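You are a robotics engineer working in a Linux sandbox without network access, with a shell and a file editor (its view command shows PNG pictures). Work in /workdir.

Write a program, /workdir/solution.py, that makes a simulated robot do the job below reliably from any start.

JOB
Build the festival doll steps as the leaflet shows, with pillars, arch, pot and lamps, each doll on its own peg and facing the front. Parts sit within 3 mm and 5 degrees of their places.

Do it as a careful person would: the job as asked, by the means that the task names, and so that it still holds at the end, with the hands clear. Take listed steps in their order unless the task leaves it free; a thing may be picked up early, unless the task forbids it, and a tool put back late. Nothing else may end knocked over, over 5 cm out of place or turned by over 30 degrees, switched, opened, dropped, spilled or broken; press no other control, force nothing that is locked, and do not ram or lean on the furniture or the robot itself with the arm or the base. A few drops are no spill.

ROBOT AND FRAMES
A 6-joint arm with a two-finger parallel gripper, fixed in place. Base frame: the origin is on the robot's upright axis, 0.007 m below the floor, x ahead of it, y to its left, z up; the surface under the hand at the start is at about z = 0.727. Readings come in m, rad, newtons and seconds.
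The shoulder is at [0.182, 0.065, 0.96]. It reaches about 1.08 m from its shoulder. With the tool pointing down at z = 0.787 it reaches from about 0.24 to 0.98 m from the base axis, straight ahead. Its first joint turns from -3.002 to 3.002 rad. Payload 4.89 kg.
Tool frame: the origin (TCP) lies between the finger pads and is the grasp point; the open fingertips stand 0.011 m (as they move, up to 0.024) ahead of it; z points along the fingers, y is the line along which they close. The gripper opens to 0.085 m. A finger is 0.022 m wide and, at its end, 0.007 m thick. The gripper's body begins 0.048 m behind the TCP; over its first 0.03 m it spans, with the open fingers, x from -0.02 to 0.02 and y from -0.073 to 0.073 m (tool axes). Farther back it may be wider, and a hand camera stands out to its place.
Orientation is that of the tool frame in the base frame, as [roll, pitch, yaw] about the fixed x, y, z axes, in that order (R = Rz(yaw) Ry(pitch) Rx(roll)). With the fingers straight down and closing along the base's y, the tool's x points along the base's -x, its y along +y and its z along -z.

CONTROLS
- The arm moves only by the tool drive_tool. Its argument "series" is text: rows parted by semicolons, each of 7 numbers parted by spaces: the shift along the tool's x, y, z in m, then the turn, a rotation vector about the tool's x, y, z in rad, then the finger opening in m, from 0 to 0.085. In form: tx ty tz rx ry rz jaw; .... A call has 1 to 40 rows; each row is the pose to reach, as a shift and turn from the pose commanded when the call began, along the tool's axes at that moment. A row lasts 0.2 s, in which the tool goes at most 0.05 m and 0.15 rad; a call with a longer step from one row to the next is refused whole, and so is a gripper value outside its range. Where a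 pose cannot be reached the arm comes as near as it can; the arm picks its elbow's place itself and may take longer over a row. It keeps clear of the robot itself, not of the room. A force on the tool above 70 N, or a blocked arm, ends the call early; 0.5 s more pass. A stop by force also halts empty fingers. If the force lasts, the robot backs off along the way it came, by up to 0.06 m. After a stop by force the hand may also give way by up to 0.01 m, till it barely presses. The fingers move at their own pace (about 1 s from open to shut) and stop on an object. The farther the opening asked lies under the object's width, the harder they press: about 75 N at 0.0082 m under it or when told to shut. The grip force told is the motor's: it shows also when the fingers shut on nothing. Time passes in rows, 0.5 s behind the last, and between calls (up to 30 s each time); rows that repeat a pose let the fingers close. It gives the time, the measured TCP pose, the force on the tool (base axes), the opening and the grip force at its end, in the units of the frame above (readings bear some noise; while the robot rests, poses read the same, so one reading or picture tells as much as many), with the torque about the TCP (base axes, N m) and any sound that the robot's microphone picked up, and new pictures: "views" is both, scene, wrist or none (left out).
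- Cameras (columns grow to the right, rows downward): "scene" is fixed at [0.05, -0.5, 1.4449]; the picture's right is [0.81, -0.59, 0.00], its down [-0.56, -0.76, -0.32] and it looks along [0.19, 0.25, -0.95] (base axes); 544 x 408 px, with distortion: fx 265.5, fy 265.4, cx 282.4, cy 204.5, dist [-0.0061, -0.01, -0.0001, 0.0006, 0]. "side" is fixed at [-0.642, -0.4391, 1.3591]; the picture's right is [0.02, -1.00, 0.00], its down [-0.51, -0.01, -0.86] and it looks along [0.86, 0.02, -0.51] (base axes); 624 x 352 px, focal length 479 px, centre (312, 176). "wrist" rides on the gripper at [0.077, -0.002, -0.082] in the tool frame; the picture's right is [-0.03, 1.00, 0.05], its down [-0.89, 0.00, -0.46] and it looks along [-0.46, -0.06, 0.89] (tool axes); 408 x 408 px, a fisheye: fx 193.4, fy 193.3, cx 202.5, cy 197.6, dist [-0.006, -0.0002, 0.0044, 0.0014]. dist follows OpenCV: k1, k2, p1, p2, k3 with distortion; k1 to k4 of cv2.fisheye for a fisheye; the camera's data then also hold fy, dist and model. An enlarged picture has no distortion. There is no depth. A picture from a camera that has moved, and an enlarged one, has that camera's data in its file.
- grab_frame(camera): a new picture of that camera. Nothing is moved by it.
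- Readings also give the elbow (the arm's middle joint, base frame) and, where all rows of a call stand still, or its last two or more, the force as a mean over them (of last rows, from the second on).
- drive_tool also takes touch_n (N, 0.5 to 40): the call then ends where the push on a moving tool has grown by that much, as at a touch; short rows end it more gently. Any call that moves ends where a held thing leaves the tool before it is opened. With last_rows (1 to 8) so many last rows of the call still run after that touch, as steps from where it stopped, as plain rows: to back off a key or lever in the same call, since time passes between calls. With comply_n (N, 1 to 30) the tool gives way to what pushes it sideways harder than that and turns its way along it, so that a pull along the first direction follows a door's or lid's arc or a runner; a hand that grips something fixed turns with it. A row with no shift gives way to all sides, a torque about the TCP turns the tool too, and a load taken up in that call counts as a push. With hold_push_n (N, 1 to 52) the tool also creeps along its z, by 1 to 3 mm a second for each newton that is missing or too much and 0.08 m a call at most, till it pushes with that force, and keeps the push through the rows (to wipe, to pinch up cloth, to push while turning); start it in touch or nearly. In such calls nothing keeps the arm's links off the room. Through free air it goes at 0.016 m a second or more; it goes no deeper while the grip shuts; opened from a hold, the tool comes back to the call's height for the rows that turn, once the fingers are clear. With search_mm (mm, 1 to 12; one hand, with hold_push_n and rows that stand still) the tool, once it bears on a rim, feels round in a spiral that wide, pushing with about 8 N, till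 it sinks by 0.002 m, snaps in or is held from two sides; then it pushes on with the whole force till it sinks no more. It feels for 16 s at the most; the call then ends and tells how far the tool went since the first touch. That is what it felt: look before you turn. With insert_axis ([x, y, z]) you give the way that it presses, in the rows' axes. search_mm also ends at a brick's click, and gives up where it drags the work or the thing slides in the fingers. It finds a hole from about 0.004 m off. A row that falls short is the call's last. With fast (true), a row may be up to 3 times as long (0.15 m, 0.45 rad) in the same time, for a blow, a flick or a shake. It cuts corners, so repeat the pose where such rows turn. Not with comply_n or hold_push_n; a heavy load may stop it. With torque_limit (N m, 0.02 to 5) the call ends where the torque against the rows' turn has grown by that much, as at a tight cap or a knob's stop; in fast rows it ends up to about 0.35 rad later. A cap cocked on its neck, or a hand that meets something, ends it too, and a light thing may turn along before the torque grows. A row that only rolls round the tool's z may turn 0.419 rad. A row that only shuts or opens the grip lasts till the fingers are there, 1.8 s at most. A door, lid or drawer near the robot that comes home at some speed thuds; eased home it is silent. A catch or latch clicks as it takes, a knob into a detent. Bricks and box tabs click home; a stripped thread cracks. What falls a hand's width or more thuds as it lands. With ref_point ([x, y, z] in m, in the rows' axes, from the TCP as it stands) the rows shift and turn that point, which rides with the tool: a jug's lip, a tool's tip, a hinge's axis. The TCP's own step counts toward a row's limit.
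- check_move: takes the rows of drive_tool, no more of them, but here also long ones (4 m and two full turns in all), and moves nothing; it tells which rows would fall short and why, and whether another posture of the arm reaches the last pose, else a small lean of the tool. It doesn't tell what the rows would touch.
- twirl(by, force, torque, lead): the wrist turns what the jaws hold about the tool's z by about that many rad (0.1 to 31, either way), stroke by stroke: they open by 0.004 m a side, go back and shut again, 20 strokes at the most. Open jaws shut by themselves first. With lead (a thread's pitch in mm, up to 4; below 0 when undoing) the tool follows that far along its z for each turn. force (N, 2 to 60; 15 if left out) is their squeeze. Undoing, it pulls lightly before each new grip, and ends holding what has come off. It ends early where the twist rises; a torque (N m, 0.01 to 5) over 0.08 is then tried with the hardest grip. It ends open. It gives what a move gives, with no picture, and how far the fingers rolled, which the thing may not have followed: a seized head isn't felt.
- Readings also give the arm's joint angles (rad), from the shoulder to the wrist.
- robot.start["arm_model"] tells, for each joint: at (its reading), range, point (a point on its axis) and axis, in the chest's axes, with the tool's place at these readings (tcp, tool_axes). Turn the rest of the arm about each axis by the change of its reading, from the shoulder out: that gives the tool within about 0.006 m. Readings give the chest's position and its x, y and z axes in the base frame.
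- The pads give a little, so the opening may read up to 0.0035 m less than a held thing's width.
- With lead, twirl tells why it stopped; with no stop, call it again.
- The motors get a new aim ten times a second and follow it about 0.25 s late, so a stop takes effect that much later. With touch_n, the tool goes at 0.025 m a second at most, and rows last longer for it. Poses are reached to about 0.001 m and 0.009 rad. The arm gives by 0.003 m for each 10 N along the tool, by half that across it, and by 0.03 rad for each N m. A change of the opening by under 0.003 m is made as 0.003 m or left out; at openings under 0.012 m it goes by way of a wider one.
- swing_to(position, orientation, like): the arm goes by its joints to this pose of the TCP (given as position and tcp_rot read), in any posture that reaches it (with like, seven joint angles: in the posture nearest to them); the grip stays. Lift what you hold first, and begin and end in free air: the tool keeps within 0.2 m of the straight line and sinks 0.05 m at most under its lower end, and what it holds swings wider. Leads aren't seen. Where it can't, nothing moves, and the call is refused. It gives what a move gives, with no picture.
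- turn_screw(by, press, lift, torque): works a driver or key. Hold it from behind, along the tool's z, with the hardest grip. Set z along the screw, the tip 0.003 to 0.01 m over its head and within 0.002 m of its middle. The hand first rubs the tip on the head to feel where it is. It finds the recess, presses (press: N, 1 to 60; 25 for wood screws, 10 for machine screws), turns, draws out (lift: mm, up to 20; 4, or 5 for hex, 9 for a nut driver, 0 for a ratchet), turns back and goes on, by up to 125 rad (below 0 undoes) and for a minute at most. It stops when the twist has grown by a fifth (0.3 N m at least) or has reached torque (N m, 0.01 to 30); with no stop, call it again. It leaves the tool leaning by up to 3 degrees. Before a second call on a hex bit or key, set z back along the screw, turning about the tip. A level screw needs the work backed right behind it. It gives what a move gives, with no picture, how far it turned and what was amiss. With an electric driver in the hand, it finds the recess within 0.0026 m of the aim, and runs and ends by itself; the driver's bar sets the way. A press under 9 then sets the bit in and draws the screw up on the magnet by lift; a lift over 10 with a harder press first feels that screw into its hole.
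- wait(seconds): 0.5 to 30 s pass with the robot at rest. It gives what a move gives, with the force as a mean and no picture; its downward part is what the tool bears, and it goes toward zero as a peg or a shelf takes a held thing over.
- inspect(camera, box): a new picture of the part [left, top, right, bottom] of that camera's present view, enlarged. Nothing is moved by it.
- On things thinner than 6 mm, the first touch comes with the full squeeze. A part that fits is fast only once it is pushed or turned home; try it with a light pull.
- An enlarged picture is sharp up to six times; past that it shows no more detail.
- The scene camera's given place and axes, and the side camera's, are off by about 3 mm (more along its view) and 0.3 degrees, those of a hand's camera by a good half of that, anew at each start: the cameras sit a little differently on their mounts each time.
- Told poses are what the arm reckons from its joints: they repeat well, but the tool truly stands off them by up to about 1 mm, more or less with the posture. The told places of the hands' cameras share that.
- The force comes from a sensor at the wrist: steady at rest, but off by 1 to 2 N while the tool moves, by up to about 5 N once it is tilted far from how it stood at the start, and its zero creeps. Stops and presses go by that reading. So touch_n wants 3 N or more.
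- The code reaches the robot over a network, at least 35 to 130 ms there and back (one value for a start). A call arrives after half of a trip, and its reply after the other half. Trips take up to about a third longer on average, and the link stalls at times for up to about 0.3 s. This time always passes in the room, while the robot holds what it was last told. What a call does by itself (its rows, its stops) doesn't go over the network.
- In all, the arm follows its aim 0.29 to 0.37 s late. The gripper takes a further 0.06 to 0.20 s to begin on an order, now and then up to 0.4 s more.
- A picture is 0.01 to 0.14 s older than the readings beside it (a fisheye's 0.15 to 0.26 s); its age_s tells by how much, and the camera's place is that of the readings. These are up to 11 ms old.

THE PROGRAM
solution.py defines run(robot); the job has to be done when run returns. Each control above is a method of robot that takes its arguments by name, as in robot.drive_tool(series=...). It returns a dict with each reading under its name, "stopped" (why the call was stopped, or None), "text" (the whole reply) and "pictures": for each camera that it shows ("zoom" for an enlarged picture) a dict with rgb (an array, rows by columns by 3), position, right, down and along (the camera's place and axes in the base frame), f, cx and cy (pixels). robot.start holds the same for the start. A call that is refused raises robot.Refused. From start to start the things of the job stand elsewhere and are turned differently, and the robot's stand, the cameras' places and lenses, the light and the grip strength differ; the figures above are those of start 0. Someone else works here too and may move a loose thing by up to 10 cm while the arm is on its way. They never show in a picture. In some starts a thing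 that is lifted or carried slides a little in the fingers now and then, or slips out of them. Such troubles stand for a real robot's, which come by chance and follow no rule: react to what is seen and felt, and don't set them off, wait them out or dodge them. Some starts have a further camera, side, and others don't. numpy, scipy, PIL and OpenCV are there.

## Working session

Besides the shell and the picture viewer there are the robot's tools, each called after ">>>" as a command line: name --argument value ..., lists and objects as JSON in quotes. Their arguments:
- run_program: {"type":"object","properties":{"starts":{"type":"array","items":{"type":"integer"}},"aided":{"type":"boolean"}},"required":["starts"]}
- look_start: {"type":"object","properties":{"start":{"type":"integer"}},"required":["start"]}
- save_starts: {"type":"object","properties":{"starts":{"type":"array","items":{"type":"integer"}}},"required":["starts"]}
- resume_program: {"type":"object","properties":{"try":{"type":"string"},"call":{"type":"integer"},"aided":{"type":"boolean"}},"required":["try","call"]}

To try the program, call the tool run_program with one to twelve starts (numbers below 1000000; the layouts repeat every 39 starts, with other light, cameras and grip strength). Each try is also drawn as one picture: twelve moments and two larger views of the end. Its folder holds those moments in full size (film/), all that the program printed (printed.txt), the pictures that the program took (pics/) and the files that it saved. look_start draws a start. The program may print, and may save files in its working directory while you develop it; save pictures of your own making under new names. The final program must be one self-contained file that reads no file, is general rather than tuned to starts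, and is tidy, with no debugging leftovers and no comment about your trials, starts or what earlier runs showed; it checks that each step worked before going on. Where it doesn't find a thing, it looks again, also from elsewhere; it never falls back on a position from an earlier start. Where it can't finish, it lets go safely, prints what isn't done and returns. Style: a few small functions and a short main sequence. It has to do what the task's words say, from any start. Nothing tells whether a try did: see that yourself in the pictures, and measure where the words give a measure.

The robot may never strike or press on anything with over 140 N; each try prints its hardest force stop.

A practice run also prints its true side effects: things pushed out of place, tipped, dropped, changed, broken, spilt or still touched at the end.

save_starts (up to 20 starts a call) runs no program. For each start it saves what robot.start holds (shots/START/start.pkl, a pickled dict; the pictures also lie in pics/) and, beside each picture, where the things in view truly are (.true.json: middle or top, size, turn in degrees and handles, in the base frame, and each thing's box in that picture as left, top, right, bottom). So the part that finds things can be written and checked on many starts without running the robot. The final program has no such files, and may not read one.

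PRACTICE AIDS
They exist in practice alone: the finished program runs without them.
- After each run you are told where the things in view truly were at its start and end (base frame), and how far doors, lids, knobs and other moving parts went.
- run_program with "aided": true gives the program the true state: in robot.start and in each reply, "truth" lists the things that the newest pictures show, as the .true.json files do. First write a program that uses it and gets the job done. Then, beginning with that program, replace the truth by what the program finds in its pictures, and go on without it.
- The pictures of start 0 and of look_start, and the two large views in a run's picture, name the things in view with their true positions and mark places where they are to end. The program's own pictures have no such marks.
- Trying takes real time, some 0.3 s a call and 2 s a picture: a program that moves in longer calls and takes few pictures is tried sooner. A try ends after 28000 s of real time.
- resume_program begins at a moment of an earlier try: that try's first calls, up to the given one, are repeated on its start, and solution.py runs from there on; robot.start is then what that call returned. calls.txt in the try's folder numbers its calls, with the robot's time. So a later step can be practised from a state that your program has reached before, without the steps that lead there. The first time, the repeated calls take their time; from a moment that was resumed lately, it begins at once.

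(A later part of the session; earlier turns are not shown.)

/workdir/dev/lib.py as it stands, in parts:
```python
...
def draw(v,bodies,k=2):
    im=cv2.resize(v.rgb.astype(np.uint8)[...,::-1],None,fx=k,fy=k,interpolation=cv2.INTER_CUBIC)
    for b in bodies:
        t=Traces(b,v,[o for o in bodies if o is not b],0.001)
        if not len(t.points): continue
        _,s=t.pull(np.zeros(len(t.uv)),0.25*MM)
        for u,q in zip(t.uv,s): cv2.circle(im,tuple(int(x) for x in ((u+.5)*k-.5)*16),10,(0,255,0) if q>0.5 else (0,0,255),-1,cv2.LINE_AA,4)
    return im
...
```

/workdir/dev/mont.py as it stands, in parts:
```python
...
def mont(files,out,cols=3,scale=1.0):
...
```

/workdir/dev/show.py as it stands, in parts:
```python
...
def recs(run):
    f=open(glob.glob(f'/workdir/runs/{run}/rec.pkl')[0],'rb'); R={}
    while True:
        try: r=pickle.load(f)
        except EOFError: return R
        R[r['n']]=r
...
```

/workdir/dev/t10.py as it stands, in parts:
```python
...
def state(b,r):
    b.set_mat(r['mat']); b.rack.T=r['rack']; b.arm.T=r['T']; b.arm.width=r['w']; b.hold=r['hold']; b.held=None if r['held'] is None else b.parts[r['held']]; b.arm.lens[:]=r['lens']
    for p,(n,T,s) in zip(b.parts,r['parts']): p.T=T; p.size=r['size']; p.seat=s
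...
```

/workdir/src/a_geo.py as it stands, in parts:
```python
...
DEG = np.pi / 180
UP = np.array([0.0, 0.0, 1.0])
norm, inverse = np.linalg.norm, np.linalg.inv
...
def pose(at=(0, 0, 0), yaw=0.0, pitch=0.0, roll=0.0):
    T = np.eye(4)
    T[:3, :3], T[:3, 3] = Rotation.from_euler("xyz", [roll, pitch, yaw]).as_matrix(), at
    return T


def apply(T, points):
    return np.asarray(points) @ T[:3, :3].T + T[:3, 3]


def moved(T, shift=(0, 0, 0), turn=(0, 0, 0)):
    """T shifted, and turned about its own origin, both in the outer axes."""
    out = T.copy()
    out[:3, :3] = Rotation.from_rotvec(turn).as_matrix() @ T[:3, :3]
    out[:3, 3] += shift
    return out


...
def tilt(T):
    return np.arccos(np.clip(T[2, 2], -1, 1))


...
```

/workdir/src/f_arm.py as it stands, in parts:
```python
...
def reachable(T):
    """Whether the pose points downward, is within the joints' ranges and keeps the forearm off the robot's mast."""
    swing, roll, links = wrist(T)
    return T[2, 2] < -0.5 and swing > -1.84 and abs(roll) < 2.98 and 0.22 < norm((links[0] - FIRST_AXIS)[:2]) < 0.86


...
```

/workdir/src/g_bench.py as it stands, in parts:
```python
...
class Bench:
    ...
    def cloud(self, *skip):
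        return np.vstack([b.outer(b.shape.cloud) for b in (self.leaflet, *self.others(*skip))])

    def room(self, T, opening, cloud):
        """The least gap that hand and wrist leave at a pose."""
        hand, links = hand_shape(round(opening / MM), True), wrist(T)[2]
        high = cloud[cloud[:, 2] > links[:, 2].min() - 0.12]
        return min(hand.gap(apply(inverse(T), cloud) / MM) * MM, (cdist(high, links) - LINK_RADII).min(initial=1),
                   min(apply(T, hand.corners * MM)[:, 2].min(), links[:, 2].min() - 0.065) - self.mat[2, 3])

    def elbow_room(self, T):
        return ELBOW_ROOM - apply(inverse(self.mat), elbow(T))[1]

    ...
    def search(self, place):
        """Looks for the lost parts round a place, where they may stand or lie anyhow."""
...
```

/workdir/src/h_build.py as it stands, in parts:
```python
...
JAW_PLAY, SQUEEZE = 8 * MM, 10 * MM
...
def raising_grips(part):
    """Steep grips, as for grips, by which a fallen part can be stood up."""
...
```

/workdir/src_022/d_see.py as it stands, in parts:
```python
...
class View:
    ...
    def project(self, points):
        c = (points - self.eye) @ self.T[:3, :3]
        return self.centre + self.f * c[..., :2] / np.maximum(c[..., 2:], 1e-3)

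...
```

>>> run_program --starts '[143,144,146,147,149,151]' --aided true

```text
start 143: the program ran to its end; ended at 5251 s after 3693 calls; force stops 0; side effects: golu orange on the floor; golu lamp0 was dropped, not set down; picture: runs/029_start143/film.png
truly, at the start (base frame, m): doll steps plinth middle [0.426, -0.395, 0.735], turned -144.0 degrees; white stepped side middle [0.591, -0.302, 0.795], turned 40.0 degrees; white stepped side middle [0.628, -0.271, 0.795], turned 40.0 degrees; red tread middle [0.136, -0.414, 0.739], turned 57.0 degrees; red tread middle [0.19, -0.48, 0.739], turned 45.0 degrees; red tread middle [0.238, -0.553, 0.739], turned 51.0 degrees; gold pillar middle [0.499, -0.164, 0.769], turned 156.0 degrees; gold pillar middle [0.497, -0.106, 0.769], turned -175.0 degrees; green arch middle [0.291, -0.624, 0.745], turned 55.0 degrees; white doll middle [0.62, -0.025, 0.746], turned -171.0 degrees; orange doll middle [0.756, -0.217, 0.749], turned -164.0 degrees; purple doll middle [0.646, -0.136, 0.746], turned -44.0 degrees; blue doll middle [0.677, -0.198, 0.751], turned 76.0 degrees; pink doll middle [0.591, -0.118, 0.75], turned 10.0 degrees; yellow doll middle [0.58, -0.034, 0.751], turned 154.0 degrees; red doll middle [0.636, -0.221, 0.755], turned 130.0 degrees
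truly, at the end (base frame, m): doll steps plinth middle [0.426, -0.395, 0.735], turned -144.0 degrees; white stepped side middle [0.361, -0.463, 0.801], turned -144.0 degrees; white stepped side middle [0.511, -0.354, 0.801], turned -144.0 degrees; red tread middle [0.407, -0.37, 0.778], turned 36.0 degrees; red tread middle [0.465, -0.448, 0.856], turned 36.0 degrees; red tread middle [0.436, -0.408, 0.817], turned 36.0 degrees; gold pillar middle [0.54, -0.394, 0.904], turned 142.0 degrees; gold pillar middle [0.39, -0.503, 0.904], turned 145.0 degrees; green arch middle [0.342, -0.662, 0.728], turned 78.0 degrees; white doll middle [0.45, -0.338, 0.803], turned -143.0 degrees; orange doll middle [0.343, -0.208, 0.005], turned -136.0 degrees; purple doll middle [0.364, -0.402, 0.803], turned -143.0 degrees; blue doll middle [0.479, -0.376, 0.847], turned -145.0 degrees; pink doll middle [0.435, -0.408, 0.846], turned -143.0 degrees; yellow doll middle [0.392, -0.44, 0.847], turned -144.0 degrees; red doll middle [0.439, -0.377, 0.828], turned 45.0 degrees
Trying again: slip
Trying again: the pot is not in the fingers
Trying again: the pot is not where it was
Trying again: the blue is not where it was
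Trying again: slip
GIVEN UP the red was not found
Trying again: slip
Trying again: slip
Trying again: there is no room to take the arch
Trying again: there is no room to take the arch
Trying again: there is no room to take the arch
Trying again: there is no room to take the arch
Trying again: there is no room to take the arch
Trying again: there is no room to take the arch
Trying again: there is no room to take the arch
Trying again: there is no room to take the arch
Trying again: there is no room to take the arch
GIVEN UP the arch could not be set in its place
Trying again: slip
Trying again: the orange is not where it was
Trying again: the orange is not where it was
Trying again: there is no room to take the orange
Trying again: there is no room to take the orange
Trying again: there is no room to take the orange
Trying again: there is no room to take the orange
Trying again: there is no room to take the orange
Trying again: there is no room to take the orange
Trying again: there is no room to take the orange
GIVEN UP the orange could not be set in its place
Trying again: slip
Trying again: there is no room to take the lamp
Trying again: there is no room to take the lamp
Trying again: there is no room to take the lamp
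Trying again: there is no room to take the lamp
Trying again: there is no room to take the lamp
Trying again: there is no room to take the lamp
Trying again: there is no room to take the lamp
Trying again: there is no room to take the lamp
Trying again: there is no room to take the lamp
GIVEN UP the lamp could not be set in its place
The doll steps are built.
real 6715 s, cpu 2037 s, 597 views

start 144: the program ran to its end; ended at 2034 s after 1180 calls; force stops 0; side effects: golu pillar1 was dropped, not set down; picture: runs/029_start144/film.png
truly, at the start (base frame, m): doll steps plinth middle [0.366, -0.321, 0.738], turned -142.0 degrees; white stepped side middle [0.528, -0.236, 0.797], turned 40.0 degrees; white stepped side middle [0.565, -0.205, 0.797], turned 40.0 degrees; red tread middle [0.092, -0.353, 0.741], turned 42.0 degrees; red tread middle [0.124, -0.412, 0.741], turned 40.0 degrees; red tread middle [0.172, -0.469, 0.741], turned -149.0 degrees; gold pillar middle [0.425, -0.14, 0.772], turned -80.0 degrees; gold pillar middle [0.457, -0.062, 0.772], turned 173.0 degrees; green arch middle [0.236, -0.529, 0.747], turned 25.0 degrees; white doll middle [0.675, -0.085, 0.749], turned 179.0 degrees; orange doll middle [0.595, -0.137, 0.752], turned 128.0 degrees; purple doll middle [0.625, -0.012, 0.749], turned -66.0 degrees; blue doll middle [0.635, -0.197, 0.754], turned 80.0 degrees; pink doll middle [0.506, 0.034, 0.753], turned -159.0 degrees; yellow doll middle [0.629, -0.09, 0.754], turned -162.0 degrees; red doll middle [0.511, -0.099, 0.758], turned 52.0 degrees
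truly, at the end (base frame, m): doll steps plinth middle [0.366, -0.321, 0.738], turned -142.0 degrees; white stepped side middle [0.305, -0.391, 0.803], turned -141.0 degrees; white stepped side middle [0.447, -0.277, 0.803], turned -141.0 degrees; red tread middle [0.377, -0.334, 0.818], turned 38.0 degrees; red tread middle [0.406, -0.372, 0.857], turned 39.0 degrees; red tread middle [0.346, -0.297, 0.78], turned -141.0 degrees; gold pillar middle [0.425, -0.14, 0.772], turned -80.0 degrees; gold pillar middle [0.487, -0.248, 0.736], turned -153.0 degrees; green arch middle [0.236, -0.529, 0.747], turned 25.0 degrees; white doll middle [0.675, -0.085, 0.749], turned 179.0 degrees; orange doll middle [0.595, -0.137, 0.752], turned 128.0 degrees; purple doll middle [0.625, -0.012, 0.749], turned -66.0 degrees; blue doll middle [0.635, -0.197, 0.754], turned 80.0 degrees; pink doll middle [0.506, 0.034, 0.753], turned -159.0 degrees; yellow doll middle [0.629, -0.09, 0.754], turned -162.0 degrees; red doll middle [0.447, -0.338, 0.89], turned -141.0 degrees
Trying again: slip
Trying again: there is no room to take the pillar
Trying again: there is no room to take the pillar
Trying again: there is no room to take the pillar
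Trying again: there is no room to take the pillar
Trying again: there is no room to take the pillar
Trying again: there is no room to take the pillar
Trying again: there is no room to take the pillar
Trying again: there is no room to take the pillar
Trying again: there is no room to take the pillar
Not finished: the pillar could not be set in its place. Not in place: arch, pillar, pillar, lamp, lamp, blue, yellow, pink, orange, white, purple
real 3307 s, cpu 1183 s, 165 views

start 146: the program ran to its end; ended at 4110 s after 2858 calls; force stops 0; side effects: none; picture: runs/029_start146/film.png
truly, at the start (base frame, m): doll steps plinth middle [0.422, -0.281, 0.742], turned -144.0 degrees; white stepped side middle [0.558, -0.205, 0.802], turned 45.0 degrees; white stepped side middle [0.593, -0.17, 0.802], turned 45.0 degrees; red tread middle [0.106, -0.363, 0.745], turned 47.0 degrees; red tread middle [0.158, -0.419, 0.745], turned 44.0 degrees; red tread middle [0.22, -0.455, 0.745], turned -135.0 degrees; gold pillar middle [0.425, -0.1, 0.776], turned -148.0 degrees; gold pillar middle [0.435, -0.045, 0.776], turned -112.0 degrees; green arch middle [0.304, -0.528, 0.751], turned 29.0 degrees; white doll middle [0.608, 0.029, 0.753], turned -77.0 degrees; orange doll middle [0.512, 0.063, 0.756], turned -38.0 degrees; purple doll middle [0.701, -0.14, 0.753], turned -32.0 degrees; blue doll middle [0.542, -0.023, 0.758], turned -118.0 degrees; pink doll middle [0.686, -0.021, 0.757], turned -64.0 degrees; yellow doll middle [0.558, 0.064, 0.758], turned -24.0 degrees; red doll middle [0.635, -0.085, 0.762], turned -83.0 degrees
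truly, at the end (base frame, m): doll steps plinth middle [0.422, -0.281, 0.742], turned -144.0 degrees; white stepped side middle [0.357, -0.351, 0.808], turned -144.0 degrees; white stepped side middle [0.507, -0.24, 0.808], turned -144.0 degrees; red tread middle [0.433, -0.295, 0.824], turned 36.0 degrees; red tread middle [0.403, -0.257, 0.785], turned 36.0 degrees; red tread middle [0.462, -0.335, 0.863], turned -144.0 degrees; gold pillar middle [0.386, -0.39, 0.912], turned -177.0 degrees; gold pillar middle [0.536, -0.28, 0.912], turned -142.0 degrees; green arch middle [0.461, -0.335, 0.973], turned 36.0 degrees; white doll middle [0.446, -0.225, 0.81], turned -144.0 degrees; orange doll middle [0.507, -0.102, 0.74], turned 121.0 degrees; purple doll middle [0.359, -0.289, 0.81], turned -144.0 degrees; blue doll middle [0.477, -0.263, 0.854], turned -144.0 degrees; pink doll middle [0.433, -0.295, 0.853], turned -143.0 degrees; yellow doll middle [0.321, -0.127, 0.74], turned 179.0 degrees; red doll middle [0.506, -0.303, 0.897], turned -144.0 degrees
Trying again: slip
Trying again: slip
Trying again: slip
Trying again: slip
Trying again: slip
Trying again: there is no room to take the yellow
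Trying again: there is no room to take the yellow
Trying again: there is no room to take the yellow
Trying again: there is no room to take the yellow
Trying again: there is no room to take the yellow
Trying again: there is no room to take the yellow
Trying again: there is no room to take the yellow
Trying again: there is no room to take the yellow
Trying again: there is no room to take the yellow
GIVEN UP the yellow could not be set in its place
Trying again: slip
Trying again: there is no room to take the orange
Trying again: there is no room to take the orange
Trying again: there is no room to take the orange
Trying again: there is no room to take the orange
Trying again: there is no room to take the orange
Trying again: there is no room to take the orange
Trying again: there is no room to take the orange
Trying again: there is no room to take the orange
Trying again: there is no room to take the orange
GIVEN UP the orange could not be set in its place
The doll steps are built.
real 6043 s, cpu 2011 s, 393 views

start 147: the program ran to its end; ended at 5365 s after 3029 calls; force stops 0; side effects: golu lamp0 was dropped, not set down; picture: runs/029_start147/film.png
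truly, at the start (base frame, m): doll steps plinth middle [0.43, -0.34, 0.748], turned -144.0 degrees; white stepped side middle [0.59, -0.277, 0.805], turned 42.0 degrees; white stepped side middle [0.625, -0.246, 0.805], turned 42.0 degrees; red tread middle [0.176, -0.39, 0.751], turned 49.0 degrees; red tread middle [0.217, -0.446, 0.751], turned 52.0 degrees; red tread middle [0.266, -0.528, 0.751], turned 35.0 degrees; gold pillar middle [0.475, -0.159, 0.78], turned 38.0 degrees; gold pillar middle [0.493, -0.124, 0.78], turned -99.0 degrees; green arch middle [0.341, -0.573, 0.757], turned 42.0 degrees; white doll middle [0.714, -0.264, 0.758], turned 92.0 degrees; orange doll middle [0.634, -0.108, 0.761], turned 100.0 degrees; purple doll middle [0.717, -0.143, 0.758], turned 139.0 degrees; blue doll middle [0.687, -0.172, 0.763], turned 73.0 degrees; pink doll middle [0.661, -0.076, 0.762], turned -162.0 degrees; yellow doll middle [0.614, -0.01, 0.763], turned 47.0 degrees; red doll middle [0.561, -0.014, 0.767], turned 25.0 degrees
truly, at the end (base frame, m): doll steps plinth middle [0.43, -0.34, 0.748], turned -144.0 degrees; white stepped side middle [0.368, -0.405, 0.811], turned -144.0 degrees; white stepped side middle [0.51, -0.301, 0.811], turned -144.0 degrees; red tread middle [0.467, -0.39, 0.862], turned 37.0 degrees; red tread middle [0.439, -0.354, 0.825], turned 36.0 degrees; red tread middle [0.412, -0.316, 0.788], turned 37.0 degrees; gold pillar middle [0.395, -0.443, 0.908], turned 14.0 degrees; gold pillar middle [0.538, -0.339, 0.908], turned -72.0 degrees; green arch middle [0.467, -0.391, 0.966], turned 36.0 degrees; white doll middle [0.452, -0.285, 0.812], turned -143.0 degrees; orange doll middle [0.412, -0.316, 0.815], turned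 -142.0 degrees; purple doll middle [0.371, -0.346, 0.812], turned -143.0 degrees; blue doll middle [0.514, -0.237, 0.746], turned -178.0 degrees; pink doll middle [0.653, -0.039, 0.746], turned 177.0 degrees; yellow doll middle [0.398, -0.383, 0.854], turned -141.0 degrees; red doll middle [0.508, -0.359, 0.895], turned -144.0 degrees
Trying again: slip
Trying again: slip
Trying again: there is no room to take the pink
Trying again: there is no room to take the pink
Trying again: there is no room to take the pink
Trying again: there is no room to take the pink
Trying again: there is no room to take the pink
Trying again: there is no room to take the pink
Trying again: there is no room to take the pink
Trying again: there is no room to take the pink
Trying again: there is no room to take the pink
GIVEN UP the pink could not be set in its place
Trying again: slip
Trying again: there is no room to take the blue
Trying again: there is no room to take the blue
Trying again: there is no room to take the blue
Trying again: there is no room to take the blue
Trying again: there is no room to take the blue
Trying again: there is no room to take the blue
Trying again: there is no room to take the blue
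Trying again: there is no room to take the blue
Trying again: there is no room to take the blue
GIVEN UP the blue could not be set in its place
Trying again: slip
Trying again: the part slipped out of the fingers
Trying again: slip
Trying again: the lamp is not where it was
Trying again: the lamp is not where it was
Trying again: the lamp is not where it was
Trying again: the lamp is not where it was
Trying again: the lamp is not where it was
Trying again: the lamp is not where it was
Trying again: the lamp is not where it was
Trying again: the lamp is not where it was
Trying again: the lamp is not where it was
GIVEN UP the lamp was not found
The doll steps are built.
real 7416 s, cpu 2564 s, 536 views

start 149: the program ran to its end; ended at 881 s after 1087 calls; force stops 0; side effects: none; picture: runs/029_start149/film.png
truly, at the start (base frame, m): doll steps plinth middle [0.444, -0.243, 0.749], turned -125.0 degrees; white stepped side middle [0.592, -0.171, 0.807], turned 49.0 degrees; white stepped side middle [0.623, -0.135, 0.807], turned 49.0 degrees; red tread middle [0.161, -0.359, 0.753], turned 51.0 degrees; red tread middle [0.255, -0.402, 0.753], turned 61.0 degrees; red tread middle [0.303, -0.459, 0.753], turned 64.0 degrees; gold pillar middle [0.476, -0.087, 0.783], turned -175.0 degrees; gold pillar middle [0.463, -0.013, 0.783], turned 116.0 degrees; green arch middle [0.354, -0.51, 0.759], turned 49.0 degrees; white doll middle [0.644, -0.099, 0.76], turned 100.0 degrees; orange doll middle [0.529, 0.088, 0.763], turned -6.0 degrees; purple doll middle [0.633, 0.034, 0.76], turned 48.0 degrees; blue doll middle [0.687, 0.017, 0.765], turned 37.0 degrees; pink doll middle [0.663, -0.035, 0.764], turned 30.0 degrees; yellow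 doll middle [0.68, -0.141, 0.765], turned -7.0 degrees; red doll middle [0.542, 0.011, 0.769], turned -68.0 degrees
truly, at the end (base frame, m): doll steps plinth middle [0.444, -0.243, 0.749], turned -125.0 degrees; white stepped side middle [0.587, -0.355, 0.74], turned -41.0 degrees; white stepped side middle [0.509, -0.179, 0.813], turned -125.0 degrees; red tread middle [0.161, -0.359, 0.753], turned 51.0 degrees; red tread middle [0.255, -0.402, 0.753], turned 61.0 degrees; red tread middle [0.303, -0.459, 0.753], turned 64.0 degrees; gold pillar middle [0.476, -0.087, 0.783], turned -175.0 degrees; gold pillar middle [0.463, -0.013, 0.783], turned 116.0 degrees; green arch middle [0.354, -0.51, 0.759], turned 49.0 degrees; white doll middle [0.644, -0.099, 0.76], turned 100.0 degrees; orange doll middle [0.529, 0.088, 0.763], turned -6.0 degrees; purple doll middle [0.633, 0.034, 0.76], turned 48.0 degrees; blue doll middle [0.687, 0.017, 0.765], turned 37.0 degrees; pink doll middle [0.663, -0.035, 0.764], turned 30.0 degrees; yellow doll middle [0.68, -0.141, 0.765], turned -7.0 degrees; red doll middle [0.542, 0.011, 0.769], turned -68.0 degrees
Trying again: slip
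Trying again: there is no room to take the side
Trying again: there is no room to take the side
Trying again: there is no room to take the side
Trying again: there is no room to take the side
Trying again: there is no room to take the side
Trying again: there is no room to take the side
Trying again: there is no room to take the side
Trying again: there is no room to take the side
Trying again: there is no room to take the side
Trying again: there is no room to take the side
Not finished: the side could not be set in its place. Not in place: side, tread, tread, tread, arch, pillar, pillar, lamp, lamp, pot, red, green, blue, yellow, pink, orange, white, purple
real 1071 s, cpu 227 s, 140 views

start 151: the program ran to its end; ended at 3037 s after 2489 calls; force stops 0; side effects: none; picture: runs/029_start151/film.png
truly, at the start (base frame, m): doll steps plinth middle [0.388, -0.213, 0.733], turned -143.0 degrees; white stepped side middle [0.546, -0.16, 0.792], turned 43.0 degrees; white stepped side middle [0.581, -0.127, 0.792], turned 43.0 degrees; red tread middle [0.123, -0.303, 0.737], turned 45.0 degrees; red tread middle [0.155, -0.359, 0.737], turned 43.0 degrees; red tread middle [0.199, -0.416, 0.737], turned 36.0 degrees; gold pillar middle [0.444, -0.039, 0.767], turned -52.0 degrees; gold pillar middle [0.437, 0.011, 0.767], turned -26.0 degrees; green arch middle [0.247, -0.458, 0.743], turned -138.0 degrees; white doll middle [0.604, -0.081, 0.744], turned -128.0 degrees; orange doll middle [0.53, -0.023, 0.747], turned -125.0 degrees; purple doll middle [0.684, 0.007, 0.744], turned -6.0 degrees; blue doll middle [0.653, -0.119, 0.749], turned 31.0 degrees; pink doll middle [0.531, 0.077, 0.748], turned -113.0 degrees; yellow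 doll middle [0.573, 0.132, 0.749], turned -138.0 degrees; red doll middle [0.694, -0.112, 0.753], turned -25.0 degrees
truly, at the end (base frame, m): doll steps plinth middle [0.388, -0.213, 0.733], turned -143.0 degrees; white stepped side middle [0.325, -0.281, 0.798], turned -143.0 degrees; white stepped side middle [0.471, -0.172, 0.798], turned -143.0 degrees; red tread middle [0.398, -0.227, 0.813], turned -143.0 degrees; red tread middle [0.427, -0.265, 0.852], turned -143.0 degrees; red tread middle [0.369, -0.189, 0.775], turned -143.0 degrees; gold pillar middle [0.5, -0.21, 0.899], turned -74.0 degrees; gold pillar middle [0.354, -0.32, 0.899], turned -29.0 degrees; green arch middle [0.426, -0.266, 0.959], turned 37.0 degrees; white doll middle [0.411, -0.157, 0.8], turned -143.0 degrees; orange doll middle [0.369, -0.189, 0.802], turned -142.0 degrees; purple doll middle [0.298, -0.108, 0.732], turned 45.0 degrees; blue doll middle [0.44, -0.196, 0.843], turned -144.0 degrees; pink doll middle [0.398, -0.227, 0.842], turned -143.0 degrees; yellow doll middle [0.356, -0.259, 0.843], turned -144.0 degrees; red doll middle [0.469, -0.233, 0.885], turned -143.0 degrees
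Trying again: slip
Trying again: slip
Trying again: slip
Trying again: slip
Trying again: slip
Trying again: there is no room to take the purple
Trying again: there is no room to take the purple
Trying again: there is no room to take the purple
Trying again: there is no room to take the purple
Trying again: there is no room to take the purple
Trying again: there is no room to take the purple
Trying again: there is no room to take the purple
Trying again: there is no room to take the purple
Trying again: there is no room to take the purple
GIVEN UP the purple could not be set in its place
Trying again: slip
Trying again: slip
The doll steps are built.
real 4252 s, cpu 956 s, 350 views
```

```bash
cd /workdir && cat > dev/drops.py <<'E'
import sys,glob,re
# per injected/real drop: what followed
for f in sorted(glob.glob(f'/workdir/runs/{sys.argv[1]}/log.txt')):
    o=None; out=[]
    for l in open(f):
        t=l.split()
        if 'INJECT' in l or 'slipped out' in l: name=t[2] if 'INJECT' in l else last; o=[name+'@'+t[0].split('/')[0]]; out.append(o)
        if 'PICK' in l:
            last=t[2]
            if o and last!=name: o.append('FAIL'); o=None
        if not o: continue
        s=None
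        if 'SEARCH' in l: s='S'+re.sub(r'\[[-0-9. ]{10,}\]','',' '.join(t[2:]))
        elif 'PICK' in l: s='P%s,%s'%(t[3][0],t[7])
        elif 'TROUBLE' in l and 'slip' not in l: s='T:'+' '.join(t[4:7])
        elif 'insert from' in l: m=re.search(r'first (\S+) to \[\S+ \S+ (\S+)\]',l); s='.' if float(m[1])<2 else m[1]+'>'+m[2]
        elif 'NOT SEATED' in l: s='NOT'
        elif 'SEATED' in l: o.append('OK'); o=None
        if s and s!=o[-1] and len(o)<9: o.append(s)
    print(f.split('/')[-2],' | '.join(' '.join(o) for o in out))
E
python3 dev/drops.py '029*'
```

```text
029_start143 side@155 S[46] side tilt 90 m0.22 red? S[51] red? S[56] red? S[61] red tilt 0 m0.28 blue tilt 21 m0.17 Pb,-55 . OK | red@508 S[134] red? S[139] red? S[144] red? S[149] red? S[154] red? S[159] red? S[164] red? S[169] red? FAIL | pillar@772 S[204] pillar tilt 0 m0.44 Pb,-0 . OK | arch@847 S[222] arch tilt 100 m0.18 T:no room to T:could not be FAIL | orange@1828 S[340] orange? S[345] orange? S[350] orange? S[355] orange? S[360] orange tilt 105 m0.11 T:is not where S[369] orange tilt 1 m0.12 T:is not where FAIL | lamp@2789 S[495] lamp? S[500] lamp? S[505] lamp tilt 129 m0.16 T:no room to T:could not be Pb,-0 . OK
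029_start144 pillar@332 S[80] pillar tilt 89 m0.58 T:no room to T:could not be
029_start146 tread@136 S[38] tread tilt 3 m0.19 NOT Pb,-0 . OK | red@312 S[77] red tilt 0 m0.21 Pb,15 . OK | pink@512 S[123] pink tilt 1 m0.32 Pb,15 . OK | blue@589 S[141] blue tilt 97 m0.27 Pt,-55 Pb,15 . OK | yellow@715 S[168] yellow? S[173] yellow? S[178] yellow? S[183] yellow tilt 96 m0.28 T:no room to T:could not be FAIL | orange@1848 S[272] orange tilt 98 m0.21 T:no room to T:could not be FAIL
029_start147 side@74 S[24] side tilt 0 m0.20 OK | pink@444 S[107] pink tilt 97 m0.23 T:no room to T:could not be FAIL | blue@1284 S[196] blue tilt 97 m0.23 T:no room to T:could not be FAIL | yellow@2134 S[294] yellow tilt 1 m0.32 Pb,15 . OK | white@2245 S[319] white tilt 104 m0.46 Pt,-55 Pb,15 . OK | lamp@2408 S[353] lamp? S[358] lamp? S[363] lamp tilt 26 m0.13 T:is not where S[372] lamp? S[377] lamp? S[382] lamp tilt 159 m0.13 T:is not where OK
029_start149 side@76 S[24] side tilt 7 m0.19 side? S[29] side? S[34] side? S[39] side tilt 90 m0.20 Pb,-0 . OK
029_start151 pillar@357 S[85] pillar tilt 90 m0.56 Pb,55 . OK | pillar@436 S[103] pillar tilt 0 m0.33 Pb,-0 . OK | yellow@647 S[150] yellow tilt 1 m0.27 Pb,15 . OK | white@754 S[175] white? S[180] white? S[185] white? S[190] white? S[195] white tilt 0 m0.39 Pb,25 . OK | purple@892 S[213] purple tilt 74 m0.23 T:no room to T:could not be FAIL | lamp@2161 S[302] lamp tilt 1 m0.41 Pb,-0 . OK | lamp@2309 S[328] lamp tilt 90 m0.27 Pt,-55 Pb,-0 6.5>0.4 OK
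```

```bash
cd /workdir && cat > dev/t16.py <<'E'
from dev.t10 import *
C=[]; ims=[]
for d in sorted(glob.glob('runs/'+sys.argv[1])):
    R=recs(d[5:]); seen=set()
    for l in open(d+'/log.txt'):
        if 'no room to take' in l and (name:=l.split()[9]) not in seen:
            seen.add(name); call=int(l.split('/')[0]); n=max(n for n,r in R.items() if r['call']<=call)
            b=mk(int(d.split('start')[1])); state(b,R[n]); p=max((p for p in b.parts if p.name==name),key=lambda p:tilt(p.T))
            C.append((d[5:],name,R[n],[R[k] for k in range(n-3,n+1)])); cloud=b.cloud(p); why={}
            for g,w,c in raising_grips(p):
                for yaw in range(-180,180,180 if p.shape.boxes else 10):
                    T=p.T@(g@pose(yaw=yaw*DEG) if name=='side' else pose(yaw=yaw*DEG)@g)
                    if abs(T[2,1])<.6 and T[2,2]<-.5:
                        k='reach' if not reachable(T) else 'elbow' if b.elbow_room(moved(T,.09*UP))<.002 else 'room' if b.room(T,w+JAW_PLAY,cloud)<(.0004 if p.shape.boxes else .002) else 'ok'; why[k]=why.get(k,0)+1
            print(d[5:],name,why,'calls in planning',call-R[n]['call'],'on mat',apply(inverse(b.mat),p.T[:3,3]).round(3))
            v=max(map(rview,C[-1][3]),key=lambda v:-norm(v.project(p.T[:3,3])-204)); ims.append(draw(v,[p],1))
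pickle.dump(C,open('dev/noroom.pkl','wb')); mont(ims,'v/a.png',5)
E
./py dev/t16.py '029*'
```

```text
029_start143 arch {} calls in planning 60 on mat [-0.268 -0.164  0.009]
029_start143 orange {'reach': 128, 'room': 64} calls in planning 60 on mat [ 0.238 -0.305  0.015]
029_start143 lamp {} calls in planning 60 on mat [0.04  0.077 0.028]
029_start144 pillar {'room': 133, 'reach': 27} calls in planning 60 on mat [ 0.134 -0.004  0.011]
029_start146 yellow {'reach': 32, 'room': 77, 'ok': 3} calls in planning 86 on mat [0.049 0.128 0.014]
029_start146 orange {'room': 112} calls in planning 60 on mat [0.191 0.036 0.015]
029_start147 pink {'room': 112} calls in planning 58 on mat [0.341 0.059 0.014]
029_start147 blue {'room': 76, 'reach': 52} calls in planning 56 on mat [ 0.126 -0.01   0.013]
029_start149 side {'room': 24} calls in planning 60 on mat [ 0.084 -0.179  0.003]
029_start151 purple {'reach': 20, 'room': 142, 'ok': 6} calls in planning 102 on mat [-0.047  0.143  0.014]
```

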